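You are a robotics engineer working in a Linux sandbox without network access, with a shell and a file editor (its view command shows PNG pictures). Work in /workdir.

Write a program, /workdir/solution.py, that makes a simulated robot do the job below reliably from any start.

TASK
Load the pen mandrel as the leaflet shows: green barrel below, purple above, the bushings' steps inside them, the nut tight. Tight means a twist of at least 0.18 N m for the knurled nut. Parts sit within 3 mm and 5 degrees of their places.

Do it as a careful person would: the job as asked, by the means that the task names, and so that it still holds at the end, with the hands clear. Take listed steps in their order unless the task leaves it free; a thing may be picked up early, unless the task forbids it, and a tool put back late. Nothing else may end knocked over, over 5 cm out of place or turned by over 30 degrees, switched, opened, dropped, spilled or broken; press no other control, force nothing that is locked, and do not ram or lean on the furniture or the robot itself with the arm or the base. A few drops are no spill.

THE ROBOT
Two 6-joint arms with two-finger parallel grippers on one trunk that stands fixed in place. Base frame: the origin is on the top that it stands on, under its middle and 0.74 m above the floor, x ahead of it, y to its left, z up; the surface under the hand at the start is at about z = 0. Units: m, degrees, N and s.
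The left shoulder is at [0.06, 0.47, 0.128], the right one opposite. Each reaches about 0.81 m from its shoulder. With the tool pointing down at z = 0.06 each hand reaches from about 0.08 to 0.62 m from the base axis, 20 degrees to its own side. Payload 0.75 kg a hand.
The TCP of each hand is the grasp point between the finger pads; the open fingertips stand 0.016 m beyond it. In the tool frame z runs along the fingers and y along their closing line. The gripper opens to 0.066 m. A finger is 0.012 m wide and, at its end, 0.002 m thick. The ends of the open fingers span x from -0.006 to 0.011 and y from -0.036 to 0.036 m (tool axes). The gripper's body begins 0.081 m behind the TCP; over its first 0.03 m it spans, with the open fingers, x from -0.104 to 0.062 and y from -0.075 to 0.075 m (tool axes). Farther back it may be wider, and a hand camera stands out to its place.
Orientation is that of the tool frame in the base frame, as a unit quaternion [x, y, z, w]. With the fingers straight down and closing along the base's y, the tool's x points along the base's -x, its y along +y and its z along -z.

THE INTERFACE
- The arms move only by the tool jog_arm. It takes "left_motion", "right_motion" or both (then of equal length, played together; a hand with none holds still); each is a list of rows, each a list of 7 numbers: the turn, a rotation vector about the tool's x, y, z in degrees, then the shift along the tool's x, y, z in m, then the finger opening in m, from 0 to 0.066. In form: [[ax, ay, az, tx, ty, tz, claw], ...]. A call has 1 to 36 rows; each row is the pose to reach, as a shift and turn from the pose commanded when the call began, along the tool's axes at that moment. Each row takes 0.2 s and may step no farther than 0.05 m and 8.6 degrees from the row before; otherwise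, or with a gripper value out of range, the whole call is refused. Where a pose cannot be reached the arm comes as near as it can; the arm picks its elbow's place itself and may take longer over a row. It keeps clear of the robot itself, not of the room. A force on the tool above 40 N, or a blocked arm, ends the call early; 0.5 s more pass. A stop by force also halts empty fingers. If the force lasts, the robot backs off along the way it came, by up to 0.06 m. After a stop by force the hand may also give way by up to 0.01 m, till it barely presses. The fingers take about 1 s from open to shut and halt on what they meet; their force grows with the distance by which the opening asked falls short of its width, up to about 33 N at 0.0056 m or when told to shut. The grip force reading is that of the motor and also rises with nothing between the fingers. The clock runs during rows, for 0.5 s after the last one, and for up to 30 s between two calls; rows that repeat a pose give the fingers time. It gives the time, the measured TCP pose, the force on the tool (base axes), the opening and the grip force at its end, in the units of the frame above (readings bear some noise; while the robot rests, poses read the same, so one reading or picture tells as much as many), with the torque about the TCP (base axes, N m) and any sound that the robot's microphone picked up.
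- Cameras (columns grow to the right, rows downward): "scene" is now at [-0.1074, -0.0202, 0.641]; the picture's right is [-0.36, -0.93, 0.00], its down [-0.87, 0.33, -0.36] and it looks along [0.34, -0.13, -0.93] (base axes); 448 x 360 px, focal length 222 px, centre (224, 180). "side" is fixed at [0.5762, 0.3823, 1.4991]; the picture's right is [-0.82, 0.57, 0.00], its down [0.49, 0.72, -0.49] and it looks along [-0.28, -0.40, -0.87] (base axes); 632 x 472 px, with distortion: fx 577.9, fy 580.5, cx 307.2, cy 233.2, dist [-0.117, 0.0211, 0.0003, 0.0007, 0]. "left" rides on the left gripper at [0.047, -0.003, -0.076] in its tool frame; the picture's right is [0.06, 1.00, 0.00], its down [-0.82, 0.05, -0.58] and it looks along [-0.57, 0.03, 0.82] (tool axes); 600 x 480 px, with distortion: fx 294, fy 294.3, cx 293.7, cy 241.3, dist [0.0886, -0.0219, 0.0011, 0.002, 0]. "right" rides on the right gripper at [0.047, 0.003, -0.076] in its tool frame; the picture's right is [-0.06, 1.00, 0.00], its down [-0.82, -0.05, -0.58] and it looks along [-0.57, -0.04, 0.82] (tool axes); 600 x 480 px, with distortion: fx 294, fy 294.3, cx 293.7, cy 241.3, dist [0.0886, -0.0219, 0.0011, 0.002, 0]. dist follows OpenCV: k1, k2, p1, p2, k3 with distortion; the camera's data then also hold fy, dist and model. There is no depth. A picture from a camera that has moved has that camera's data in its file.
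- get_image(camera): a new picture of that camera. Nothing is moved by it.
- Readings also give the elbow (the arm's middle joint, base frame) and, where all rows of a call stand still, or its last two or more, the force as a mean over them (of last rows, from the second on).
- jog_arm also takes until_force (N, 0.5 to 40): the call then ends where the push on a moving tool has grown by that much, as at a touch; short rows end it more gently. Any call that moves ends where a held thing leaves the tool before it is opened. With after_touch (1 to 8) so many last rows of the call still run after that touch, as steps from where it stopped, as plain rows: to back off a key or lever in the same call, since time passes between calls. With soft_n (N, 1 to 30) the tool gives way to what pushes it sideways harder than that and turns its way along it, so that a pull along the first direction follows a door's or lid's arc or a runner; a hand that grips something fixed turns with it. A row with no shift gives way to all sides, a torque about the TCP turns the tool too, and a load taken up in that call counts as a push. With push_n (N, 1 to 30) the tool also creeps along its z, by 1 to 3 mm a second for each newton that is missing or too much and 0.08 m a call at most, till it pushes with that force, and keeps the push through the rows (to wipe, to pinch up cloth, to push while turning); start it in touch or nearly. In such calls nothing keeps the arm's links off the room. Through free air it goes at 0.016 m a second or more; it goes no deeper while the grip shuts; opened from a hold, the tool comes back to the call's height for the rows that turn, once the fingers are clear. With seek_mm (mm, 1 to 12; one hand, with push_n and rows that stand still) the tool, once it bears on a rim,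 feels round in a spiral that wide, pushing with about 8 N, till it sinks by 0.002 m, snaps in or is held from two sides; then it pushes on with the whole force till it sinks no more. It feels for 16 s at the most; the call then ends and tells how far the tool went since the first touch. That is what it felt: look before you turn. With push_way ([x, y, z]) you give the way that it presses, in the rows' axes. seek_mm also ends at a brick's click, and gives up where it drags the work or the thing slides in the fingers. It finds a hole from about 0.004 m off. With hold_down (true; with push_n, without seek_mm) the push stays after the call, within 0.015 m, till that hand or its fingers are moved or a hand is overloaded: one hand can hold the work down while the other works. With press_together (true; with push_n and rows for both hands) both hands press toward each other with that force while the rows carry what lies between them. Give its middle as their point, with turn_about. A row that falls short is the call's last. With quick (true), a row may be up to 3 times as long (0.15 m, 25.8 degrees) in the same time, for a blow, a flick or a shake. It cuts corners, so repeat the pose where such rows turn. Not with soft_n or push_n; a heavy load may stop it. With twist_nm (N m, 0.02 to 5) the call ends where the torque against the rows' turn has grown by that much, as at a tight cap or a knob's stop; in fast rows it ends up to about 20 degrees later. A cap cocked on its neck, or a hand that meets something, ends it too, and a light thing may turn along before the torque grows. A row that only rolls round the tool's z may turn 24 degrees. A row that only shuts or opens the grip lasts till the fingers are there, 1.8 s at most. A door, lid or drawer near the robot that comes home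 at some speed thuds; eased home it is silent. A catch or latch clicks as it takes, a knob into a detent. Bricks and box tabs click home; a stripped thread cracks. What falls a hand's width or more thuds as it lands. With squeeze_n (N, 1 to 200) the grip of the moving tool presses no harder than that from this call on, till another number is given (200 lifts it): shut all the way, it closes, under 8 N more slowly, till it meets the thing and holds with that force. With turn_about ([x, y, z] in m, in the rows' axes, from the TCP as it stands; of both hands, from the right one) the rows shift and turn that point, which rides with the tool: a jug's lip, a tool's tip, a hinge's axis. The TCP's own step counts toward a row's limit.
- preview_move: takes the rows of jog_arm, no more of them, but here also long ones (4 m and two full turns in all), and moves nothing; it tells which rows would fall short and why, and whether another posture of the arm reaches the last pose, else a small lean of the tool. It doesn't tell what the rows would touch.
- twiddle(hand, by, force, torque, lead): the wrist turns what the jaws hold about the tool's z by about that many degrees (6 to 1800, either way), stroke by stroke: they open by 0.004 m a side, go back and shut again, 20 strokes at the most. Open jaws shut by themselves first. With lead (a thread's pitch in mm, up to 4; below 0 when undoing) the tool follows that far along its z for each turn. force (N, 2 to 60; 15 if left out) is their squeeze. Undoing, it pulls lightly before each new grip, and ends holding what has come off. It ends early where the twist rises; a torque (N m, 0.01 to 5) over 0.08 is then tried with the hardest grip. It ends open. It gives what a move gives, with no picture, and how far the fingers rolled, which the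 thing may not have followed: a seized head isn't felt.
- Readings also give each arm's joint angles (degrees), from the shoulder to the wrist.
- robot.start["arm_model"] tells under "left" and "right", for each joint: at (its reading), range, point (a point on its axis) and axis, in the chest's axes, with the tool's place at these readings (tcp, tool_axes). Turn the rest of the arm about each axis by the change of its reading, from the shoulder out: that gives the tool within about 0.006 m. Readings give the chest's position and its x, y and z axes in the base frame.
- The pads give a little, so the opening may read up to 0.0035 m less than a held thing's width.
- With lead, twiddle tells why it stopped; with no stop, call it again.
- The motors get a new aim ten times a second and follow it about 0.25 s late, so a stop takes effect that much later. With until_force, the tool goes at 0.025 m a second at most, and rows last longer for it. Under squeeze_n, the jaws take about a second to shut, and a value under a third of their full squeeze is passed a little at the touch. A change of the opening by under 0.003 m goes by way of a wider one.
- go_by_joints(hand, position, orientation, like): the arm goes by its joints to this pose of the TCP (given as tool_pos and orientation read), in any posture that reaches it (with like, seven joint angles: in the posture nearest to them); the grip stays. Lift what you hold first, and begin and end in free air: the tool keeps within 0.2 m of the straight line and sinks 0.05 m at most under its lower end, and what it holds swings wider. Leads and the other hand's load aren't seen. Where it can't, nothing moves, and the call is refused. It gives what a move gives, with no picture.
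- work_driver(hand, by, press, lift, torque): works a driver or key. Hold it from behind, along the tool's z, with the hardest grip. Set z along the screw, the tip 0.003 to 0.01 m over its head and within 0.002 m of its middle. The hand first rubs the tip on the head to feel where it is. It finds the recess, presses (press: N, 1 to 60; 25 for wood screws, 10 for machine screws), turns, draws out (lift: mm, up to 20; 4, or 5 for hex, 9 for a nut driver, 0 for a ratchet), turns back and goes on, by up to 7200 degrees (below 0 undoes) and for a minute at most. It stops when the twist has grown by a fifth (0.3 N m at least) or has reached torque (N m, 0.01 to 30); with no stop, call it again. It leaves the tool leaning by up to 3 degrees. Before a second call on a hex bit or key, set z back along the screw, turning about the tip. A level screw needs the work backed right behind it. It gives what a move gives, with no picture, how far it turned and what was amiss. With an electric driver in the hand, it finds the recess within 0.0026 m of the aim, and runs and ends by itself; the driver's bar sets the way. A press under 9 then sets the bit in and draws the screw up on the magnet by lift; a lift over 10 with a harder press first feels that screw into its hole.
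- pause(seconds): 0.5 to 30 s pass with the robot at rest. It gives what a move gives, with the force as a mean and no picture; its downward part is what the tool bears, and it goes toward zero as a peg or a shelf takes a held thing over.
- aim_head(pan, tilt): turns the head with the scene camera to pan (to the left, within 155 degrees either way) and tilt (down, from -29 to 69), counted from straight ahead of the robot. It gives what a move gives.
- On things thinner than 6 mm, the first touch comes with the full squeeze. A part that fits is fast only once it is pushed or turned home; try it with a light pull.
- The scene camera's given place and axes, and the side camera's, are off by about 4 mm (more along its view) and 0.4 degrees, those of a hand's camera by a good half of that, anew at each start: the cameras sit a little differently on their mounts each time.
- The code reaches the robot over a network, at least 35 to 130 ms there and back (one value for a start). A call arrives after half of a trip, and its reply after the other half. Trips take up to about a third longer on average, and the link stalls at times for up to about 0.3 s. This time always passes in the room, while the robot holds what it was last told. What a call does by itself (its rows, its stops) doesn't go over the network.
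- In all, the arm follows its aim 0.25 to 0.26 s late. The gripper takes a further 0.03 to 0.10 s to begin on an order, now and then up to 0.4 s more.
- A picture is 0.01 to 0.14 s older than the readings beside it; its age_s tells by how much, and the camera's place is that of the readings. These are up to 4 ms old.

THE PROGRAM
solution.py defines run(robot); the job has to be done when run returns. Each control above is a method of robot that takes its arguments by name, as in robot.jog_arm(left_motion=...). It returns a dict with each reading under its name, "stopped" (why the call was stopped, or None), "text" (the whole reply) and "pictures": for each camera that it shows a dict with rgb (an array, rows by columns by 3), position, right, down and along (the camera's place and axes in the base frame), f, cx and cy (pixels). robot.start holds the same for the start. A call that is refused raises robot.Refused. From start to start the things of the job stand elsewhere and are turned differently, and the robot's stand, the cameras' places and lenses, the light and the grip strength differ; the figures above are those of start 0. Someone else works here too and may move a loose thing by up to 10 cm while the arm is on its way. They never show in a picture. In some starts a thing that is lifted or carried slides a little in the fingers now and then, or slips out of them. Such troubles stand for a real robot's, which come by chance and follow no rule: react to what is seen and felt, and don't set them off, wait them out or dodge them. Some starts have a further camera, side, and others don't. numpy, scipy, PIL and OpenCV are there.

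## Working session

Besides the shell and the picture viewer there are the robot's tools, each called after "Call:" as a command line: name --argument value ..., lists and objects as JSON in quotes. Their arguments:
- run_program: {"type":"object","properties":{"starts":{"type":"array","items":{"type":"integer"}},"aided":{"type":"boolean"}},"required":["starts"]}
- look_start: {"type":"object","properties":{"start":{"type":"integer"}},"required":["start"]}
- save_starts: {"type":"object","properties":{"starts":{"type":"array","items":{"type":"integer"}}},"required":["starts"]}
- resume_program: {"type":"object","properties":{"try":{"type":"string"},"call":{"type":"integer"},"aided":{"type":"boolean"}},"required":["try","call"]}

Start 0 reads:
time: 0.0
left_tool_pos: [0.3953, 0.4699, 0.2034]
left_orientation: [0.002, 1.0, 0.001, -0.007]
left_ft_force: [0.4, -0.2, -0.9]
left_ft_torque: [0.01, -0.01, 0.01]
left_opening: 0.0661
left_grasp_force: 0.1
left_joint angles: [0.1, -3.8, 0.0, 99.2, -0.1, 85.4, -0.2]
left_elbow: [0.0985, 0.4717, 0.4309]
right_tool_pos: [0.3957, -0.4696, 0.2036]
right_orientation: [0.0, 1.0, -0.001, -0.007]
right_ft_force: [0.1, -0.4, -0.4]
right_ft_torque: [0.02, -0.03, 0.0]
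right_opening: 0.0661
right_grasp_force: 0.1
right_joint angles: [0.1, -3.8, 0.0, 99.1, -0.1, 85.5, 0.1]
right_elbow: [0.1038, -0.469, 0.4317]
chest position: [0.0001, 0.0002, 0.1282]
chest axes: [[1.0, 0.0, 0.0], [0.0, 1.0, 0.0], [0.0, 0.0, 1.0]]
head pan, tilt: [-21.0, 68.8]
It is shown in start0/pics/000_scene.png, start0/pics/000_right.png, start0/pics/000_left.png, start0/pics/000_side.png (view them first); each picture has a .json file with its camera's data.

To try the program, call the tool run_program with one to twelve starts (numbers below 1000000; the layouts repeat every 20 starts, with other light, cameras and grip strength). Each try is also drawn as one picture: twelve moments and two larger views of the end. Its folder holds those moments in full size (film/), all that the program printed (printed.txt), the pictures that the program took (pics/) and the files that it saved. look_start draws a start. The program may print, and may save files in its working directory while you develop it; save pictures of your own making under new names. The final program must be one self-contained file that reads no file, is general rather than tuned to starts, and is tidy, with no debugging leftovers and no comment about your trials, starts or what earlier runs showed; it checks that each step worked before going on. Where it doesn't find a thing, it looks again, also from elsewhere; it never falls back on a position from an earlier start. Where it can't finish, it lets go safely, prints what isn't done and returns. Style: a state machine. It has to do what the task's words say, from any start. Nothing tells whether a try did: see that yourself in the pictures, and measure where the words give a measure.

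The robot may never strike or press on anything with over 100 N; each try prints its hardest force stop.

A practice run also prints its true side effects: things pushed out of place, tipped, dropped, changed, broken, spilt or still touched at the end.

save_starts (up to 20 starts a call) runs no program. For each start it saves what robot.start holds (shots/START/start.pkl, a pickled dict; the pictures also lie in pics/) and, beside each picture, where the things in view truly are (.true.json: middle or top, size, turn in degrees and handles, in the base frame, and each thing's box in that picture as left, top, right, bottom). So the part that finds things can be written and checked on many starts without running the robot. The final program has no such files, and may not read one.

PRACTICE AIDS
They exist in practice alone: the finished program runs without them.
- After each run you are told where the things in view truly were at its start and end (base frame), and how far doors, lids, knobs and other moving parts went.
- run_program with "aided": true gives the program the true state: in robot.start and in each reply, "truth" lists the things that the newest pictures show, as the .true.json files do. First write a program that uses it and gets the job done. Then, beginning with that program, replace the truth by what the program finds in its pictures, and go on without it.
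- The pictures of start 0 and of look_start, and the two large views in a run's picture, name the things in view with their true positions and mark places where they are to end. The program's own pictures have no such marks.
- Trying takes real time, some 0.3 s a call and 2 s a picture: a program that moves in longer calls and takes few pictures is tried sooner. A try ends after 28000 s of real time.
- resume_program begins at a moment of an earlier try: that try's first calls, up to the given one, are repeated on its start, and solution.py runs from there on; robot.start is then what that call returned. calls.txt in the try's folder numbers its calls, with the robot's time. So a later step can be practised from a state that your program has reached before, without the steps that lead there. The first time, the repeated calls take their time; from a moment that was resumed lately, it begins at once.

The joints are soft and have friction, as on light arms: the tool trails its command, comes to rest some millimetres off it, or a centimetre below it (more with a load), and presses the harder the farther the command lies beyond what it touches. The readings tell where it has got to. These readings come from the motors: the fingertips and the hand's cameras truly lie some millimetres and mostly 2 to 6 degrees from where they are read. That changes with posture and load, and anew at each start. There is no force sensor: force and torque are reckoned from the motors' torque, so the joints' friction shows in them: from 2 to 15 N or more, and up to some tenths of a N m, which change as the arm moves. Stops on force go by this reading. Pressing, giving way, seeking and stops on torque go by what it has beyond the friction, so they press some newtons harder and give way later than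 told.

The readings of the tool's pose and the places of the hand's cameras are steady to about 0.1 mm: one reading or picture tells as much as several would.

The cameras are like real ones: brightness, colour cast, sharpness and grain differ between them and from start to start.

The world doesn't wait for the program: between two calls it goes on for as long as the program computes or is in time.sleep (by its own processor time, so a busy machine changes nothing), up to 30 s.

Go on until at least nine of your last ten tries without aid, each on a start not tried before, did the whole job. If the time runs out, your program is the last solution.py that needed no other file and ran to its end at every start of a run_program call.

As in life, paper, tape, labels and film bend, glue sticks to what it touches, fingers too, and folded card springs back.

```bash
cd /workdir; ls -laR . | head -50; for f in start0/pics/*.json; do echo $f; cat $f; echo; done; nproc; free -g; python3 -c "import cv2, scipy, numpy, sys; print(cv2.__version__, scipy.__version__, numpy.__version__, sys.version)"
```

```text
.:
total 16
drwxr-xr-x  4 agent agent 4096 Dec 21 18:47 .
drwxr-xr-x 22 root  root  4096 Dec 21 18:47 ..
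drwxr-xr-x  2 agent agent 4096 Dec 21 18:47 pics
drwxr-xr-x  3 agent agent 4096 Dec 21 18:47 start0

./pics:
total 8
drwxr-xr-x 2 agent agent 4096 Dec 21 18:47 .
drwxr-xr-x 4 agent agent 4096 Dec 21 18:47 ..

./start0:
total 12
drwxr-xr-x 3 agent agent 4096 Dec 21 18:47 .
drwxr-xr-x 4 agent agent 4096 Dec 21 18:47 ..
drwxr-xr-x 2 agent agent 4096 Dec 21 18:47 pics

./start0/pics:
total 1320
drwxr-xr-x 2 agent agent   4096 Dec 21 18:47 .
drwxr-xr-x 3 agent agent   4096 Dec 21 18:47 ..
-rw-r--r-- 1 agent agent    273 Jan  1  1970 000_left.json
-rw-r--r-- 1 agent agent 292598 Jan  1  1970 000_left.png
-rw-r--r-- 1 agent agent    278 Jan  1  1970 000_right.json
-rw-r--r-- 1 agent agent 329312 Jan  1  1970 000_right.png
-rw-r--r-- 1 agent agent    199 Jan  1  1970 000_scene.json
-rw-r--r-- 1 agent agent 247264 Jan  1  1970 000_scene.png
-rw-r--r-- 1 agent agent    275 Jan  1  1970 000_side.json
-rw-r--r-- 1 agent agent 447870 Jan  1  1970 000_side.png
start0/pics/000_left.json
{"position": [0.3498, 0.4662, 0.2802], "right": [-0.055, 0.9985, 0.0026], "down": [0.8251, 0.044, 0.5634], "along": [0.5624, 0.0332, -0.8262], "f": 294.0, "cx": 293.7, "cy": 241.3, "fy": 294.3, "dist": [0.0886, -0.0219, 0.0011, 0.002, 0], "model": "radial", "age_s": 0.054}
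start0/pics/000_right.json
{"position": [0.3489, -0.4667, 0.2788], "right": [0.0602, 0.9982, -0.0034], "down": [0.8248, -0.0478, 0.5635], "along": [0.5623, -0.0367, -0.8261], "f": 294.0, "cx": 293.7, "cy": 241.3, "fy": 294.3, "dist": [0.0886, -0.0219, 0.0011, 0.002, 0], "model": "radial", "age_s": 0.038}
start0/pics/000_scene.json
{"position": [-0.1074, -0.0202, 0.641], "right": [-0.3586, -0.9335, 0.0], "down": [-0.8701, 0.3342, -0.3624], "along": [0.3383, -0.1299, -0.932], "f": 222.4, "cx": 224.0, "cy": 180.0, "age_s": 0.033}
start0/pics/000_side.json
{"position": [0.5762, 0.3823, 1.4991], "right": [-0.8243, 0.5661, 0.0], "down": [0.4942, 0.7195, -0.4879], "along": [-0.2762, -0.4022, -0.8729], "f": 577.9, "cx": 307.2, "cy": 233.2, "fy": 580.5, "dist": [-0.117, 0.0211, 0.0003, 0.0007, 0], "model": "radial", "age_s": 0.038}
2
               total        used        free      shared  buff/cache   available
Mem:               3           0           3           0           0           3
Swap:              0           0           0
4.12.0 1.16.1 2.3.5 3.13.15 (main, Aug  5 2026, 12:25:43) [GCC 15.3.0]
```

View /workdir/start0/pics/000_scene.png

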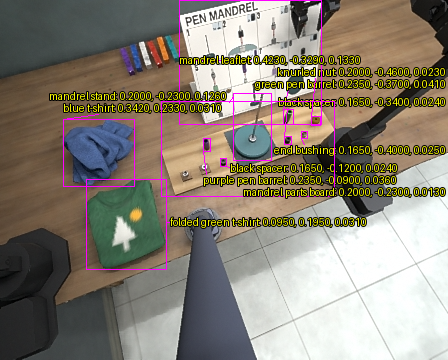

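View /workdir/start0/pics/000_right.png

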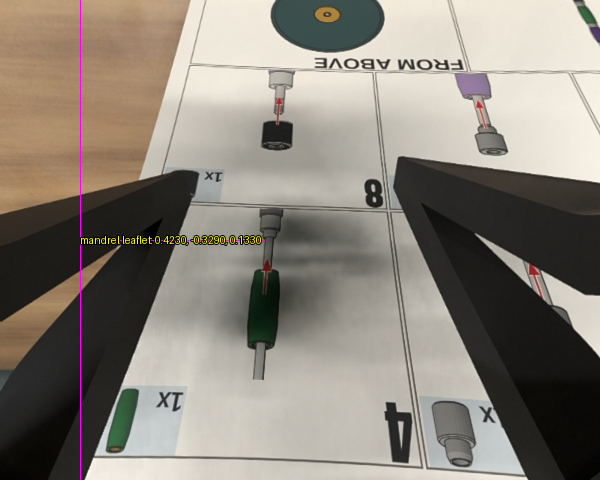

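View /workdir/start0/pics/000_left.png

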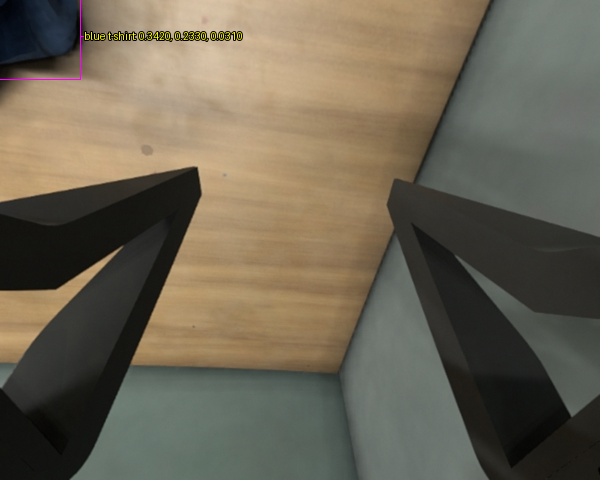

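View /workdir/start0/pics/000_side.png

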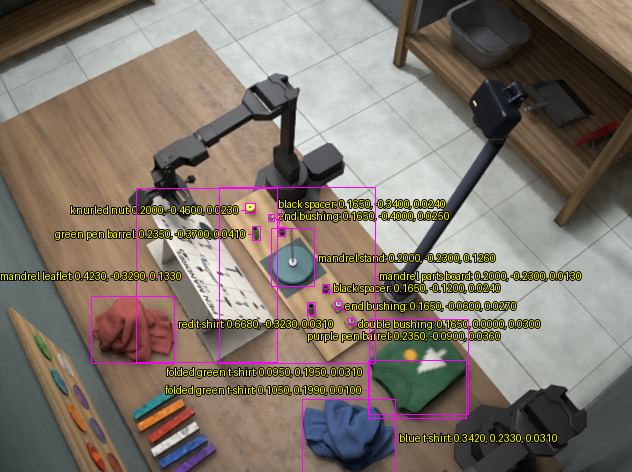

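Call:
save_starts --starts '[0,1,2,3,4,5,6,7,8,9,10,11,12,13,14,15,16,17,18,19]'

```text
shots/0: start.pkl, pics/000_scene.true.json, pics/000_right.true.json, pics/000_left.true.json, pics/000_side.true.json
shots/1: start.pkl, pics/000_scene.true.json, pics/000_right.true.json, pics/000_left.true.json, pics/000_side.true.json
shots/2: start.pkl, pics/000_scene.true.json, pics/000_right.true.json, pics/000_left.true.json
shots/3: start.pkl, pics/000_scene.true.json, pics/000_right.true.json, pics/000_left.true.json
shots/4: start.pkl, pics/000_scene.true.json, pics/000_right.true.json, pics/000_left.true.json
shots/5: start.pkl, pics/000_scene.true.json, pics/000_right.true.json, pics/000_left.true.json, pics/000_side.true.json
shots/6: start.pkl, pics/000_scene.true.json, pics/000_right.true.json, pics/000_left.true.json
shots/7: start.pkl, pics/000_scene.true.json, pics/000_right.true.json, pics/000_left.true.json, pics/000_side.true.json
shots/8: start.pkl, pics/000_scene.true.json, pics/000_right.true.json, pics/000_left.true.json, pics/000_side.true.json
shots/9: start.pkl, pics/000_scene.true.json, pics/000_right.true.json, pics/000_left.true.json
shots/10: start.pkl, pics/000_scene.true.json, pics/000_right.true.json, pics/000_left.true.json, pics/000_side.true.json
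shots/11: start.pkl, pics/000_scene.true.json, pics/000_right.true.json, pics/000_left.true.json, pics/000_side.true.json
shots/12: start.pkl, pics/000_scene.true.json, pics/000_right.true.json, pics/000_left.true.json, pics/000_side.true.json
shots/13: start.pkl, pics/000_scene.true.json, pics/000_right.true.json, pics/000_left.true.json, pics/000_side.true.json
shots/14: start.pkl, pics/000_scene.true.json, pics/000_right.true.json, pics/000_left.true.json
shots/15: start.pkl, pics/000_scene.true.json, pics/000_right.true.json, pics/000_left.true.json
shots/16: start.pkl, pics/000_scene.true.json, pics/000_right.true.json, pics/000_left.true.json, pics/000_side.true.json
shots/17: start.pkl, pics/000_scene.true.json, pics/000_right.true.json, pics/000_left.true.json, pics/000_side.true.json
shots/18: start.pkl, pics/000_scene.true.json, pics/000_right.true.json, pics/000_left.true.json, pics/000_side.true.json
shots/19: start.pkl, pics/000_scene.true.json, pics/000_right.true.json, pics/000_left.true.json
```

```bash
cd /workdir; ls -R shots/0; cat shots/0/pics/000_side.true.json; echo; python3 -c "
import pickle, numpy as np
d=pickle.load(open('shots/0/start.pkl','rb'))
for k,v in d.items():
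    if k=='pictures':
        for c,p in v.items():
            print(c,{kk:(vv if kk!='rgb' else vv.shape) for kk,vv in p.items()})
    else: print(k,':',v)
"
```

```text
shots/0:
pics
start.pkl

shots/0/pics:
000_left.json
000_left.png
000_left.true.json
000_right.json
000_right.png
000_right.true.json
000_scene.json
000_scene.png
000_scene.true.json
000_side.json
000_side.png
000_side.true.json
{"time_s": 0.0, "things": [{"name": "black spacer", "centre": [0.165, -0.12, 0.024], "size": [0.019, 0.018, 0.02], "yaw": 90.0, "tilt": 0, "foot_top_z": [0.014, 0.034], "box": [322, 284, 329, 293]}, {"name": "end bushing", "centre": [0.165, -0.4, 0.025], "size": [0.016, 0.015, 0.021], "yaw": 90.0, "tilt": 0, "foot_top_z": [0.014, 0.035], "box": [268, 214, 274, 221]}, {"name": "green pen barrel", "centre": [0.235, -0.37, 0.041], "size": [0.021, 0.02, 0.054], "yaw": 90.0, "tilt": 0, "foot_top_z": [0.014, 0.068], "box": [252, 226, 260, 240]}, {"name": "double bushing", "centre": [0.165, 0.0, 0.03], "size": [0.016, 0.015, 0.028], "yaw": 90.0, "tilt": 0, "foot_top_z": [0.016, 0.044], "box": [348, 318, 354, 325]}, {"name": "purple pen barrel", "centre": [0.235, -0.09, 0.036], "size": [0.021, 0.02, 0.044], "yaw": 90.0, "tilt": 0, "foot_top_z": [0.014, 0.058], "box": [307, 302, 315, 315]}, {"name": "end bushing", "centre": [0.165, -0.06, 0.027], "size": [0.016, 0.015, 0.021], "yaw": 90.0, "tilt": 180, "foot_top_z": [0.016, 0.037], "box": [335, 301, 341, 309]}, {"name": "black spacer", "centre": [0.165, -0.34, 0.024], "size": [0.019, 0.018, 0.02], "yaw": 90.0, "tilt": 0, "foot_top_z": [0.014, 0.034], "box": [278, 227, 285, 236]}, {"name": "knurled nut", "centre": [0.2, -0.46, 0.023], "size": [0.028, 0.027, 0.018], "yaw": -90.0, "tilt": 0, "foot_top_z": [0.014, 0.032], "box": [245, 203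, 255, 213]}, {"name": "mandrel leaflet", "centre": [0.423, -0.329, 0.133], "size": [0.42, 0.193, 0.265], "yaw": -91.0, "tilt": 0, "foot_top_z": [0.0, 0.265], "box": [136, 188, 277, 362]}, {"name": "blue t-shirt", "centre": [0.342, 0.233, 0.031], "corners": [[0.242, 0.283, 0.004], [0.393, 0.114, 0.01], [0.442, 0.187, 0.002], [0.272, 0.329, 0.007]], "top_z": 0.109, "box": [302, 399, 395, 472]}, {"name": "red t-shirt", "centre": [0.668, -0.323, 0.031], "corners": [[0.568, -0.277, 0.002], [0.738, -0.419, 0.007], [0.768, -0.373, 0.004], [0.617, -0.204, 0.01]], "top_z": 0.109, "box": [91, 296, 174, 363]}, {"name": "mandrel stand", "centre": [0.2, -0.23, 0.126], "size": [0.12, 0.12, 0.221], "yaw": -90.0, "tilt": 0, "foot_top_z": [0.016, 0.237], "box": [271, 228, 314, 286]}, {"name": "mandrel parts board", "centre": [0.2, -0.23, 0.013], "size": [0.56, 0.16, 0.025], "yaw": -90.0, "tilt": 0, "foot_top_z": [0.0, 0.025], "box": [219, 187, 375, 363]}, {"name": "folded green t-shirt", "centre": [0.095, 0.195, 0.031], "size": [0.189, 0.229, 0.021], "yaw": -89.0, "tilt": 0, "foot_top_z": [0.021, 0.042], "box": [369, 319, 468, 414]}, {"name": "folded green t-shirt", "centre": [0.105, 0.199, 0.01], "size": [0.189, 0.229, 0.021], "yaw": -91.0, "tilt": 0, "foot_top_z": [-0.002, 0.022], "box": [368, 360, 466, 418]}]}
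stopped : None
text : time: 0.0
left_tool_pos: [0.3953, 0.4699, 0.2034]
left_orientation: [0.002, 1.0, 0.001, -0.007]
left_ft_force: [0.4, -0.2, -0.9]
left_ft_torque: [0.01, -0.01, 0.01]
left_opening: 0.0661
left_grasp_force: 0.1
left_joint angles: [0.1, -3.8, 0.0, 99.2, -0.1, 85.4, -0.2]
left_elbow: [0.0985, 0.4717, 0.4309]
right_tool_pos: [0.3957, -0.4696, 0.2036]
right_orientation: [0.0, 1.0, -0.001, -0.007]
right_ft_force: [0.1, -0.4, -0.4]
right_ft_torque: [0.02, -0.03, 0.0]
right_opening: 0.0661
right_grasp_force: 0.1
right_joint angles: [0.1, -3.8, 0.0, 99.1, -0.1, 85.5, 0.1]
right_elbow: [0.1038, -0.469, 0.4317]
chest position: [0.0001, 0.0002, 0.1282]
chest axes: [[1.0, 0.0, 0.0], [0.0, 1.0, 0.0], [0.0, 0.0, 1.0]]
head pan, tilt: [-21.0, 68.8]
time : 0.0
left_tool_pos : [0.3953, 0.4699, 0.2034]
left_orientation : [0.002, 1.0, 0.001, -0.007]
left_ft_force : [0.4, -0.2, -0.9]
left_ft_torque : [0.01, -0.01, 0.01]
left_opening : 0.0661
left_grasp_force : 0.1
left_joint angles : [0.1, -3.8, 0.0, 99.2, -0.1, 85.4, -0.2]
left_elbow : [0.0985, 0.4717, 0.4309]
right_tool_pos : [0.3957, -0.4696, 0.2036]
right_orientation : [0.0, 1.0, -0.001, -0.007]
right_ft_force : [0.1, -0.4, -0.4]
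right_ft_torque : [0.02, -0.03, 0.0]
right_opening : 0.0661
right_grasp_force : 0.1
right_joint angles : [0.1, -3.8, 0.0, 99.1, -0.1, 85.5, 0.1]
right_elbow : [0.1038, -0.469, 0.4317]
chest position : [0.0001, 0.0002, 0.1282]
chest axes : [[1.0, 0.0, 0.0], [0.0, 1.0, 0.0], [0.0, 0.0, 1.0]]
head pan, tilt : [-21.0, 68.8]
scene {'position': array([-0.1074, -0.0202,  0.641 ]), 'right': array([-0.3586, -0.9335,  0.    ]), 'down': array([-0.8701,  0.3342, -0.3624]), 'along': array([ 0.3383, -0.1299, -0.932 ]), 'f': 222.4, 'cx': 224.0, 'cy': 180.0, 'age_s': 0.033, 'rgb': (360, 448, 3)}
right {'position': array([ 0.3489, -0.4667,  0.2788]), 'right': array([ 0.0602,  0.9982, -0.0034]), 'down': array([ 0.8248, -0.0478,  0.5635]), 'along': array([ 0.5623, -0.0367, -0.8261]), 'f': 294.0, 'cx': 293.7, 'cy': 241.3, 'fy': 294.3, 'dist': array([ 0.0886, -0.0219,  0.0011,  0.002 ,  0.    ]), 'model': 'radial', 'age_s': 0.038, 'rgb': (480, 600, 3)}
left {'position': array([0.3498, 0.4662, 0.2802]), 'right': array([-0.055 ,  0.9985,  0.0026]), 'down': array([0.8251, 0.044 , 0.5634]), 'along': array([ 0.5624,  0.0332, -0.8262]), 'f': 294.0, 'cx': 293.7, 'cy': 241.3, 'fy': 294.3, 'dist': array([ 0.0886, -0.0219,  0.0011,  0.002 ,  0.    ]), 'model': 'radial', 'age_s': 0.054, 'rgb': (480, 600, 3)}
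side {'position': array([0.5762, 0.3823, 1.4991]), 'right': array([-0.8243,  0.5661,  0.    ]), 'down': array([ 0.4942,  0.7195, -0.4879]), 'along': array([-0.2762, -0.4022, -0.8729]), 'f': 577.9, 'cx': 307.2, 'cy': 233.2, 'fy': 580.5, 'dist': array([-0.117 ,  0.0211,  0.0003,  0.0007,  0.    ]), 'model': 'radial', 'age_s': 0.038, 'rgb': (472, 632, 3)}
arm_model : {'left': {'at': [0.08, -3.81, 0.0, 99.22, -0.12, 85.41, -0.25], 'range': [[-175.0, 175.0], [-104.0, 70.0], [0.0, 0.0], [2.0, 178.0], [-175.0, 175.0], [-105.0, 126.0], [-175.0, 175.0]], 'point': [[0.06, 0.47, -0.048], [0.06, 0.47, 0.0], [0.06, 0.47, 0.0], [0.0995, 0.4699, 0.3033], [0.2986, 0.4697, 0.2845], [0.3981, 0.4695, 0.275], [0.3966, 0.4697, 0.1703]], 'axis': [[0.0, 0.0, -1.0], [0.0014, 1.0, 0.0], [0.0, 0.0, 0.0], [0.0014, 1.0, 0.0], [-0.9955, 0.0014, 0.0943], [0.0016, 1.0, 0.0021], [0.0144, -0.0021, 0.9999]], 'slides': [False, False, False, False, False, False, False], 'tcp': [0.3953, 0.4699, 0.0753], 'tool_axes': [[-0.9999, 0.0051, 0.0136], [0.0051, 1.0, 0.002], [-0.0136, 0.0021, -0.9999]]}, 'right': {'at': [0.14, -3.77, 0.0, 99.13, -0.13, 85.47, 0.14], 'range': [[-175.0, 175.0], [-104.0, 70.0], [0.0, 0.0], [2.0, 178.0], [-175.0, 175.0], [-105.0, 126.0], [-175.0, 175.0]], 'point': [[0.06, -0.47, -0.048], [0.06, -0.47, 0.0], [0.06, -0.47, 0.0], [0.0997, -0.4699, 0.3033], [0.2988, -0.4694, 0.2846], [0.3984, -0.4692, 0.2753], [0.3969, -0.4694, 0.1706]], 'axis': [[0.0, 0.0, 1.0], [-0.0024, 1.0, 0.0], [0.0, 0.0, 0.0], [-0.0024, 1.0, 0.0], [0.9956, 0.0024, -0.0934], [-0.0026, 1.0, -0.0023], [-0.0144, -0.0023, -0.9999]], 'slides': [False, False, False, False, False, False, False], 'tcp': [0.3956, -0.4697, 0.0756], 'tool_axes': [[-0.9999, 0.0008, 0.0136], [0.0007, 1.0, -0.0023], [-0.0136, -0.0023, -0.9999]]}}
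```

```bash
cd /workdir; cat > tools_show.py <<'E'
import json,glob,numpy as np
for s in range(20):
    th={}
    L=[]
    for f in glob.glob(f'shots/{s}/pics/*.true.json'):
        for t in json.load(open(f))['things']:
            k=(t['name'],tuple(t['centre']))
            if k not in th: th[k]=t
    print('== start',s)
    for k,t in sorted(th.items()):
        if any(w in k[0] for w in('mandrel','barrel','spacer','bushing','nut')):
            print('  ',t['name'],t['centre'],t['size'],t['yaw'],t['tilt'],t['foot_top_z'])
    print('   other:',[(k[0],k[1][:2]) for k in th if not any(w in k[0] for w in('mandrel','barrel','spacer','bushing','nut'))])
E
python3 tools_show.py
```

```text
== start 0
   black spacer [0.165, -0.34, 0.024] [0.019, 0.018, 0.02] 90.0 0 [0.014, 0.034]
   black spacer [0.165, -0.12, 0.024] [0.019, 0.018, 0.02] 90.0 0 [0.014, 0.034]
   double bushing [0.165, 0.0, 0.03] [0.016, 0.015, 0.028] 90.0 0 [0.016, 0.044]
   end bushing [0.165, -0.4, 0.025] [0.016, 0.015, 0.021] 90.0 0 [0.014, 0.035]
   end bushing [0.165, -0.06, 0.027] [0.016, 0.015, 0.021] 90.0 180 [0.016, 0.037]
   green pen barrel [0.235, -0.37, 0.041] [0.021, 0.02, 0.054] 90.0 0 [0.014, 0.068]
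   knurled nut [0.2, -0.46, 0.023] [0.028, 0.027, 0.018] -90.0 0 [0.014, 0.032]
   mandrel leaflet [0.423, -0.329, 0.133] [0.42, 0.193, 0.265] -91.0 0 [0.0, 0.265]
   mandrel parts board [0.2, -0.23, 0.013] [0.56, 0.16, 0.025] -90.0 0 [0.0, 0.025]
   mandrel stand [0.2, -0.23, 0.126] [0.12, 0.12, 0.221] -90.0 0 [0.016, 0.237]
   purple pen barrel [0.235, -0.09, 0.036] [0.021, 0.02, 0.044] 90.0 0 [0.014, 0.058]
   other: [('blue t-shirt', (0.342, 0.233)), ('red t-shirt', (0.668, -0.323)), ('folded green t-shirt', (0.095, 0.195)), ('folded green t-shirt', (0.105, 0.199))]
== start 1
   green pen barrel [0.235, -0.37, 0.041] [0.021, 0.02, 0.054] 90.0 0 [0.014, 0.068]
   knurled nut [0.2, -0.46, 0.023] [0.028, 0.027, 0.018] -90.0 0 [0.014, 0.032]
   mandrel leaflet [0.404, -0.265, 0.133] [0.42, 0.193, 0.265] -93.0 0 [0.0, 0.265]
   mandrel parts board [0.2, -0.23, 0.013] [0.56, 0.16, 0.025] -90.0 0 [0.0, 0.025]
   mandrel stand [0.2, -0.23, 0.126] [0.12, 0.12, 0.221] -90.0 0 [0.016, 0.237]
   purple pen barrel [0.235, -0.09, 0.036] [0.021, 0.02, 0.044] 90.0 0 [0.014, 0.058]
   other: [('blue t-shirt', (0.342, 0.233)), ('red t-shirt', (0.668, -0.323)), ('folded green t-shirt', (0.095, 0.195)), ('folded green t-shirt', (0.105, 0.199))]
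== start 2
   green pen barrel [0.235, -0.37, 0.041] [0.021, 0.02, 0.054] 90.0 0 [0.014, 0.068]
   knurled nut [0.2, -0.46, 0.023] [0.028, 0.027, 0.018] -90.0 0 [0.014, 0.032]
   mandrel leaflet [0.419, -0.326, 0.133] [0.42, 0.193, 0.265] -93.0 0 [0.0, 0.265]
   mandrel parts board [0.2, -0.23, 0.013] [0.56, 0.16, 0.025] -90.0 0 [0.0, 0.025]
   mandrel stand [0.2, -0.23, 0.126] [0.12, 0.12, 0.221] -90.0 0 [0.016, 0.237]
   purple pen barrel [0.235, -0.09, 0.036] [0.021, 0.02, 0.044] 90.0 0 [0.014, 0.058]
   other: [('blue t-shirt', (0.342, 0.233)), ('folded green t-shirt', (0.095, 0.195))]
== start 3
   green pen barrel [0.235, -0.37, 0.041] [0.021, 0.02, 0.054] 90.0 0 [0.014, 0.068]
   knurled nut [0.2, -0.46, 0.023] [0.028, 0.027, 0.018] -90.0 0 [0.014, 0.032]
   mandrel leaflet [0.439, -0.282, 0.133] [0.42, 0.193, 0.265] -95.0 0 [0.0, 0.265]
   mandrel parts board [0.2, -0.23, 0.013] [0.56, 0.16, 0.025] -90.0 0 [0.0, 0.025]
   mandrel stand [0.2, -0.23, 0.126] [0.12, 0.12, 0.221] -90.0 0 [0.016, 0.237]
   purple pen barrel [0.235, -0.09, 0.036] [0.021, 0.02, 0.044] 90.0 0 [0.014, 0.058]
   other: [('blue t-shirt', (0.342, 0.233)), ('folded green t-shirt', (0.095, 0.195))]
== start 4
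   green pen barrel [0.235, -0.37, 0.041] [0.021, 0.02, 0.054] 90.0 0 [0.014, 0.068]
   knurled nut [0.2, -0.46, 0.023] [0.028, 0.027, 0.018] -90.0 0 [0.014, 0.032]
   mandrel leaflet [0.424, -0.329, 0.133] [0.42, 0.193, 0.265] -98.0 0 [0.0, 0.265]
   mandrel parts board [0.2, -0.23, 0.013] [0.56, 0.16, 0.025] -90.0 0 [0.0, 0.025]
   mandrel stand [0.2, -0.23, 0.126] [0.12, 0.12, 0.221] -90.0 0 [0.016, 0.237]
   purple pen barrel [0.235, -0.09, 0.036] [0.021, 0.02, 0.044] 90.0 0 [0.014, 0.058]
   other: [('blue t-shirt', (0.342, 0.233)), ('folded green t-shirt', (0.095, 0.195))]
== start 5
   black spacer [0.165, -0.34, 0.024] [0.019, 0.018, 0.02] 90.0 0 [0.014, 0.034]
   black spacer [0.165, -0.12, 0.024] [0.019, 0.018, 0.02] 90.0 0 [0.014, 0.034]
   end bushing [0.165, -0.06, 0.027] [0.016, 0.015, 0.021] 90.0 180 [0.016, 0.037]
   green pen barrel [0.235, -0.37, 0.041] [0.021, 0.02, 0.054] 90.0 0 [0.014, 0.068]
   knurled nut [0.2, -0.46, 0.023] [0.028, 0.027, 0.018] -90.0 0 [0.014, 0.032]
   mandrel leaflet [0.429, -0.304, 0.133] [0.42, 0.193, 0.265] -82.0 0 [0.0, 0.265]
   mandrel parts board [0.2, -0.23, 0.013] [0.56, 0.16, 0.025] -90.0 0 [0.0, 0.025]
   mandrel stand [0.2, -0.23, 0.126] [0.12, 0.12, 0.221] -90.0 0 [0.016, 0.237]
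   purple pen barrel [0.235, -0.09, 0.036] [0.021, 0.02, 0.044] 90.0 0 [0.014, 0.058]
   other: [('blue t-shirt', (0.342, 0.233)), ('red t-shirt', (0.668, -0.323)), ('folded green t-shirt', (0.095, 0.195)), ('folded green t-shirt', (0.105, 0.199))]
== start 6
   green pen barrel [0.235, -0.37, 0.041] [0.021, 0.02, 0.054] 90.0 0 [0.014, 0.068]
   knurled nut [0.2, -0.46, 0.023] [0.028, 0.027, 0.018] -90.0 0 [0.014, 0.032]
   mandrel leaflet [0.436, -0.315, 0.133] [0.42, 0.193, 0.265] -97.0 0 [0.0, 0.265]
   mandrel parts board [0.2, -0.23, 0.013] [0.56, 0.16, 0.025] -90.0 0 [0.0, 0.025]
   mandrel stand [0.2, -0.23, 0.126] [0.12, 0.12, 0.221] -90.0 0 [0.016, 0.237]
   purple pen barrel [0.235, -0.09, 0.036] [0.021, 0.02, 0.044] 90.0 0 [0.014, 0.058]
   other: [('blue t-shirt', (0.342, 0.233)), ('folded green t-shirt', (0.095, 0.195))]
== start 7
   black spacer [0.165, -0.34, 0.024] [0.019, 0.018, 0.02] 90.0 0 [0.014, 0.034]
   black spacer [0.165, -0.12, 0.024] [0.019, 0.018, 0.02] 90.0 0 [0.014, 0.034]
   double bushing [0.165, 0.0, 0.03] [0.016, 0.015, 0.028] 90.0 0 [0.016, 0.044]
   end bushing [0.165, -0.06, 0.027] [0.016, 0.015, 0.021] 90.0 180 [0.016, 0.037]
   green pen barrel [0.235, -0.37, 0.041] [0.021, 0.02, 0.054] 90.0 0 [0.014, 0.068]
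   knurled nut [0.2, -0.46, 0.023] [0.028, 0.027, 0.018] -90.0 0 [0.014, 0.032]
   mandrel leaflet [0.419, -0.269, 0.133] [0.42, 0.193, 0.265] -91.0 0 [0.0, 0.265]
   mandrel parts board [0.2, -0.23, 0.013] [0.56, 0.16, 0.025] -90.0 0 [0.0, 0.025]
   mandrel stand [0.2, -0.23, 0.126] [0.12, 0.12, 0.221] -90.0 0 [0.016, 0.237]
   purple pen barrel [0.235, -0.09, 0.036] [0.021, 0.02, 0.044] 90.0 0 [0.014, 0.058]
   other: [('blue t-shirt', (0.342, 0.233)), ('red t-shirt', (0.668, -0.323)), ('folded green t-shirt', (0.095, 0.195)), ('folded green t-shirt', (0.105, 0.199))]
== start 8
   black spacer [0.165, -0.34, 0.024] [0.019, 0.018, 0.02] 90.0 0 [0.014, 0.034]
   black spacer [0.165, -0.12, 0.024] [0.019, 0.018, 0.02] 90.0 0 [0.014, 0.034]
   double bushing [0.165, 0.0, 0.03] [0.016, 0.015, 0.028] 90.0 0 [0.016, 0.044]
   end bushing [0.165, -0.4, 0.025] [0.016, 0.015, 0.021] 90.0 0 [0.014, 0.035]
   end bushing [0.165, -0.06, 0.027] [0.016, 0.015, 0.021] 90.0 180 [0.016, 0.037]
   green pen barrel [0.235, -0.37, 0.041] [0.021, 0.02, 0.054] 90.0 0 [0.014, 0.068]
   knurled nut [0.2, -0.46, 0.023] [0.028, 0.027, 0.018] -90.0 0 [0.014, 0.032]
   mandrel leaflet [0.421, -0.331, 0.133] [0.42, 0.193, 0.265] -95.0 0 [0.0, 0.265]
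   mandrel parts board [0.2, -0.23, 0.013] [0.56, 0.16, 0.025] -90.0 0 [0.0, 0.025]
   mandrel stand [0.2, -0.23, 0.126] [0.12, 0.12, 0.221] -90.0 0 [0.016, 0.237]
   purple pen barrel [0.235, -0.09, 0.036] [0.021, 0.02, 0.044] 90.0 0 [0.014, 0.058]
   other: [('blue t-shirt', (0.342, 0.233)), ('red t-shirt', (0.668, -0.323)), ('folded green t-shirt', (0.095, 0.195)), ('folded green t-shirt', (0.105, 0.199))]
== start 9
   black spacer [0.165, -0.34, 0.024] [0.019, 0.018, 0.02] 90.0 0 [0.014, 0.034]
   black spacer [0.165, -0.12, 0.024] [0.019, 0.018, 0.02] 90.0 0 [0.014, 0.034]
   double bushing [0.165, 0.0, 0.03] [0.016, 0.015, 0.028] 90.0 0 [0.016, 0.044]
   green pen barrel [0.235, -0.37, 0.041] [0.021, 0.02, 0.054] 90.0 0 [0.014, 0.068]
   knurled nut [0.2, -0.46, 0.023] [0.028, 0.027, 0.018] -90.0 0 [0.014, 0.032]
   mandrel leaflet [0.425, -0.275, 0.133] [0.42, 0.193, 0.265] -87.0 0 [0.0, 0.265]
   mandrel parts board [0.2, -0.23, 0.013] [0.56, 0.16, 0.025] -90.0 0 [0.0, 0.025]
   mandrel stand [0.2, -0.23, 0.126] [0.12, 0.12, 0.221] -90.0 0 [0.016, 0.237]
   purple pen barrel [0.235, -0.09, 0.036] [0.021, 0.02, 0.044] 90.0 0 [0.014, 0.058]
   other: [('blue t-shirt', (0.342, 0.233)), ('folded green t-shirt', (0.095, 0.195))]
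== start 10
   black spacer [0.165, -0.34, 0.024] [0.019, 0.018, 0.02] 90.0 0 [0.014, 0.034]
   black spacer [0.165, -0.12, 0.024] [0.019, 0.018, 0.02] 90.0 0 [0.014, 0.034]
   double bushing [0.165, 0.0, 0.03] [0.016, 0.015, 0.028] 90.0 0 [0.016, 0.044]
   end bushing [0.165, -0.4, 0.025] [0.016, 0.015, 0.021] 90.0 0 [0.014, 0.035]
   end bushing [0.165, -0.06, 0.027] [0.016, 0.015, 0.021] 90.0 180 [0.016, 0.037]
   green pen barrel [0.235, -0.37, 0.041] [0.021, 0.02, 0.054] 90.0 0 [0.014, 0.068]
   knurled nut [0.2, -0.46, 0.023] [0.028, 0.027, 0.018] -90.0 0 [0.014, 0.032]
   mandrel leaflet [0.437, -0.287, 0.133] [0.42, 0.193, 0.265] -83.0 0 [0.0, 0.265]
   mandrel parts board [0.2, -0.23, 0.013] [0.56, 0.16, 0.025] -90.0 0 [0.0, 0.025]
   mandrel stand [0.2, -0.23, 0.126] [0.12, 0.12, 0.221] -90.0 0 [0.016, 0.237]
   purple pen barrel [0.235, -0.09, 0.036] [0.021, 0.02, 0.044] 90.0 0 [0.014, 0.058]
   other: [('blue t-shirt', (0.342, 0.233)), ('red t-shirt', (0.668, -0.323)), ('folded green t-shirt', (0.095, 0.195)), ('folded green t-shirt', (0.105, 0.199))]
== start 11
   black spacer [0.165, -0.34, 0.024] [0.019, 0.018, 0.02] 90.0 0 [0.014, 0.034]
   black spacer [0.165, -0.12, 0.024] [0.019, 0.018, 0.02] 90.0 0 [0.014, 0.034]
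   double bushing [0.165, 0.0, 0.03] [0.016, 0.015, 0.028] 90.0 0 [0.016, 0.044]
   end bushing [0.165, -0.4, 0.025] [0.016, 0.015, 0.021] 90.0 0 [0.014, 0.035]
   end bushing [0.165, -0.06, 0.027] [0.016, 0.015, 0.021] 90.0 180 [0.016, 0.037]
   green pen barrel [0.235, -0.37, 0.041] [0.021, 0.02, 0.054] 90.0 0 [0.014, 0.068]
   knurled nut [0.2, -0.46, 0.023] [0.028, 0.027, 0.018] -90.0 0 [0.014, 0.032]
   mandrel leaflet [0.423, -0.319, 0.133] [0.42, 0.193, 0.265] -91.0 0 [0.0, 0.265]
   mandrel parts board [0.2, -0.23, 0.013] [0.56, 0.16, 0.025] -90.0 0 [0.0, 0.025]
   mandrel stand [0.2, -0.23, 0.126] [0.12, 0.12, 0.221] -90.0 0 [0.016, 0.237]
   purple pen barrel [0.235, -0.09, 0.036] [0.021, 0.02, 0.044] 90.0 0 [0.014, 0.058]
   other: [('blue t-shirt', (0.342, 0.233)), ('red t-shirt', (0.668, -0.323)), ('folded green t-shirt', (0.095, 0.195)), ('folded green t-shirt', (0.105, 0.199))]
== start 12
   black spacer [0.165, -0.34, 0.024] [0.019, 0.018, 0.02] 90.0 0 [0.014, 0.034]
   black spacer [0.165, -0.12, 0.024] [0.019, 0.018, 0.02] 90.0 0 [0.014, 0.034]
   double bushing [0.165, 0.0, 0.03] [0.016, 0.015, 0.028] 90.0 0 [0.016, 0.044]
   green pen barrel [0.235, -0.37, 0.041] [0.021, 0.02, 0.054] 90.0 0 [0.014, 0.068]
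   knurled nut [0.2, -0.46, 0.023] [0.028, 0.027, 0.018] -90.0 0 [0.014, 0.032]
   mandrel leaflet [0.432, -0.263, 0.133] [0.42, 0.193, 0.265] -89.0 0 [0.0, 0.265]
   mandrel parts board [0.2, -0.23, 0.013] [0.56, 0.16, 0.025] -90.0 0 [0.0, 0.025]
   mandrel stand [0.2, -0.23, 0.126] [0.12, 0.12, 0.221] -90.0 0 [0.016, 0.237]
   purple pen barrel [0.235, -0.09, 0.036] [0.021, 0.02, 0.044] 90.0 0 [0.014, 0.058]
   other: [('blue t-shirt', (0.342, 0.233)), ('red t-shirt', (0.668, -0.323)), ('folded green t-shirt', (0.095, 0.195)), ('folded green t-shirt', (0.105, 0.199))]
== start 13
   black spacer [0.165, -0.34, 0.024] [0.019, 0.018, 0.02] 90.0 0 [0.014, 0.034]
   green pen barrel [0.235, -0.37, 0.041] [0.021, 0.02, 0.054] 90.0 0 [0.014, 0.068]
   knurled nut [0.2, -0.46, 0.023] [0.028, 0.027, 0.018] -90.0 0 [0.014, 0.032]
   mandrel leaflet [0.433, -0.316, 0.133] [0.42, 0.193, 0.265] -81.0 0 [0.0, 0.265]
   mandrel parts board [0.2, -0.23, 0.013] [0.56, 0.16, 0.025] -90.0 0 [0.0, 0.025]
   mandrel stand [0.2, -0.23, 0.126] [0.12, 0.12, 0.221] -90.0 0 [0.016, 0.237]
   purple pen barrel [0.235, -0.09, 0.036] [0.021, 0.02, 0.044] 90.0 0 [0.014, 0.058]
   other: [('blue t-shirt', (0.342, 0.233)), ('red t-shirt', (0.668, -0.323)), ('folded green t-shirt', (0.095, 0.195)), ('folded green t-shirt', (0.105, 0.199))]
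== start 14
   black spacer [0.165, -0.34, 0.024] [0.019, 0.018, 0.02] 90.0 0 [0.014, 0.034]
   black spacer [0.165, -0.12, 0.024] [0.019, 0.018, 0.02] 90.0 0 [0.014, 0.034]
   green pen barrel [0.235, -0.37, 0.041] [0.021, 0.02, 0.054] 90.0 0 [0.014, 0.068]
   knurled nut [0.2, -0.46, 0.023] [0.028, 0.027, 0.018] -90.0 0 [0.014, 0.032]
   mandrel leaflet [0.405, -0.276, 0.133] [0.42, 0.193, 0.265] -86.0 0 [0.0, 0.265]
   mandrel parts board [0.2, -0.23, 0.013] [0.56, 0.16, 0.025] -90.0 0 [0.0, 0.025]
   mandrel stand [0.2, -0.23, 0.126] [0.12, 0.12, 0.221] -90.0 0 [0.016, 0.237]
   purple pen barrel [0.235, -0.09, 0.036] [0.021, 0.02, 0.044] 90.0 0 [0.014, 0.058]
   other: [('blue t-shirt', (0.342, 0.233)), ('folded green t-shirt', (0.095, 0.195))]
== start 15
   green pen barrel [0.235, -0.37, 0.041] [0.021, 0.02, 0.054] 90.0 0 [0.014, 0.068]
   knurled nut [0.2, -0.46, 0.023] [0.028, 0.027, 0.018] -90.0 0 [0.014, 0.032]
   mandrel leaflet [0.442, -0.3, 0.133] [0.42, 0.193, 0.265] -96.0 0 [0.0, 0.265]
   mandrel parts board [0.2, -0.23, 0.013] [0.56, 0.16, 0.025] -90.0 0 [0.0, 0.025]
   mandrel stand [0.2, -0.23, 0.126] [0.12, 0.12, 0.221] -90.0 0 [0.016, 0.237]
   purple pen barrel [0.235, -0.09, 0.036] [0.021, 0.02, 0.044] 90.0 0 [0.014, 0.058]
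   other: [('blue t-shirt', (0.342, 0.233)), ('folded green t-shirt', (0.095, 0.195))]
== start 16
   black spacer [0.165, -0.34, 0.024] [0.019, 0.018, 0.02] 90.0 0 [0.014, 0.034]
   black spacer [0.165, -0.12, 0.024] [0.019, 0.018, 0.02] 90.0 0 [0.014, 0.034]
   double bushing [0.165, 0.0, 0.03] [0.016, 0.015, 0.028] 90.0 0 [0.016, 0.044]
   end bushing [0.165, -0.4, 0.025] [0.016, 0.015, 0.021] 90.0 0 [0.014, 0.035]
   end bushing [0.165, -0.06, 0.027] [0.016, 0.015, 0.021] 90.0 180 [0.016, 0.037]
   green pen barrel [0.235, -0.37, 0.041] [0.021, 0.02, 0.054] 90.0 0 [0.014, 0.068]
   knurled nut [0.2, -0.46, 0.023] [0.028, 0.027, 0.018] -90.0 0 [0.014, 0.032]
   mandrel leaflet [0.441, -0.316, 0.133] [0.42, 0.193, 0.265] -87.0 0 [0.0, 0.265]
   mandrel parts board [0.2, -0.23, 0.013] [0.56, 0.16, 0.025] -90.0 0 [0.0, 0.025]
   mandrel stand [0.2, -0.23, 0.126] [0.12, 0.12, 0.221] -90.0 0 [0.016, 0.237]
   purple pen barrel [0.235, -0.09, 0.036] [0.021, 0.02, 0.044] 90.0 0 [0.014, 0.058]
   other: [('blue t-shirt', (0.342, 0.233)), ('red t-shirt', (0.668, -0.323)), ('folded green t-shirt', (0.095, 0.195)), ('folded green t-shirt', (0.105, 0.199))]
== start 17
   black spacer [0.165, -0.34, 0.024] [0.019, 0.018, 0.02] 90.0 0 [0.014, 0.034]
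   black spacer [0.165, -0.12, 0.024] [0.019, 0.018, 0.02] 90.0 0 [0.014, 0.034]
   green pen barrel [0.235, -0.37, 0.041] [0.021, 0.02, 0.054] 90.0 0 [0.014, 0.068]
   knurled nut [0.2, -0.46, 0.023] [0.028, 0.027, 0.018] -90.0 0 [0.014, 0.032]
   mandrel leaflet [0.446, -0.259, 0.133] [0.42, 0.193, 0.265] -91.0 0 [0.0, 0.265]
   mandrel parts board [0.2, -0.23, 0.013] [0.56, 0.16, 0.025] -90.0 0 [0.0, 0.025]
   mandrel stand [0.2, -0.23, 0.126] [0.12, 0.12, 0.221] -90.0 0 [0.016, 0.237]
   purple pen barrel [0.235, -0.09, 0.036] [0.021, 0.02, 0.044] 90.0 0 [0.014, 0.058]
   other: [('blue t-shirt', (0.342, 0.233)), ('red t-shirt', (0.668, -0.323)), ('folded green t-shirt', (0.095, 0.195)), ('folded green t-shirt', (0.105, 0.199))]
== start 18
   black spacer [0.165, -0.34, 0.024] [0.019, 0.018, 0.02] 90.0 0 [0.014, 0.034]
   black spacer [0.165, -0.12, 0.024] [0.019, 0.018, 0.02] 90.0 0 [0.014, 0.034]
   double bushing [0.165, 0.0, 0.03] [0.016, 0.015, 0.028] 90.0 0 [0.016, 0.044]
   end bushing [0.165, -0.06, 0.027] [0.016, 0.015, 0.021] 90.0 180 [0.016, 0.037]
   green pen barrel [0.235, -0.37, 0.041] [0.021, 0.02, 0.054] 90.0 0 [0.014, 0.068]
   knurled nut [0.2, -0.46, 0.023] [0.028, 0.027, 0.018] -90.0 0 [0.014, 0.032]
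   mandrel leaflet [0.432, -0.292, 0.133] [0.42, 0.193, 0.265] -82.0 0 [0.0, 0.265]
   mandrel parts board [0.2, -0.23, 0.013] [0.56, 0.16, 0.025] -90.0 0 [0.0, 0.025]
   mandrel stand [0.2, -0.23, 0.126] [0.12, 0.12, 0.221] -90.0 0 [0.016, 0.237]
   purple pen barrel [0.235, -0.09, 0.036] [0.021, 0.02, 0.044] 90.0 0 [0.014, 0.058]
   other: [('blue t-shirt', (0.342, 0.233)), ('red t-shirt', (0.668, -0.323)), ('folded green t-shirt', (0.095, 0.195)), ('folded green t-shirt', (0.105, 0.199))]
== start 19
   black spacer [0.165, -0.34, 0.024] [0.019, 0.018, 0.02] 90.0 0 [0.014, 0.034]
   black spacer [0.165, -0.12, 0.024] [0.019, 0.018, 0.02] 90.0 0 [0.014, 0.034]
   green pen barrel [0.235, -0.37, 0.041] [0.021, 0.02, 0.054] 90.0 0 [0.014, 0.068]
   knurled nut [0.2, -0.46, 0.023] [0.028, 0.027, 0.018] -90.0 0 [0.014, 0.032]
   mandrel leaflet [0.413, -0.285, 0.133] [0.42, 0.193, 0.265] -91.0 0 [0.0, 0.265]
   mandrel parts board [0.2, -0.23, 0.013] [0.56, 0.16, 0.025] -90.0 0 [0.0, 0.025]
   mandrel stand [0.2, -0.23, 0.126] [0.12, 0.12, 0.221] -90.0 0 [0.016, 0.237]
   purple pen barrel [0.235, -0.09, 0.036] [0.021, 0.02, 0.044] 90.0 0 [0.014, 0.058]
   other: [('blue t-shirt', (0.342, 0.233)), ('folded green t-shirt', (0.095, 0.195))]
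```

```bash
cd /workdir; mkdir -p view; python3 -c "
import cv2, numpy as np
ims=[cv2.imread(f'shots/{s}/pics/000_scene.png') for s in range(20)]
print([i.shape for i in ims])
for k in range(2):
    rows=[np.hstack(ims[k*12+r*4:k*12+r*4+4]) for r in range(3 if k==0 else 2)]
    cv2.imwrite(f'view/scenes{k}.png',np.vstack(rows))
"
```

```text
[(360, 448, 3), (360, 448, 3), (360, 448, 3), (360, 448, 3), (360, 448, 3), (360, 448, 3), (360, 448, 3), (360, 448, 3), (360, 448, 3), (360, 448, 3), (360, 448, 3), (360, 448, 3), (360, 448, 3), (360, 448, 3), (360, 448, 3), (360, 448, 3), (360, 448, 3), (360, 448, 3), (360, 448, 3), (360, 448, 3)]
```

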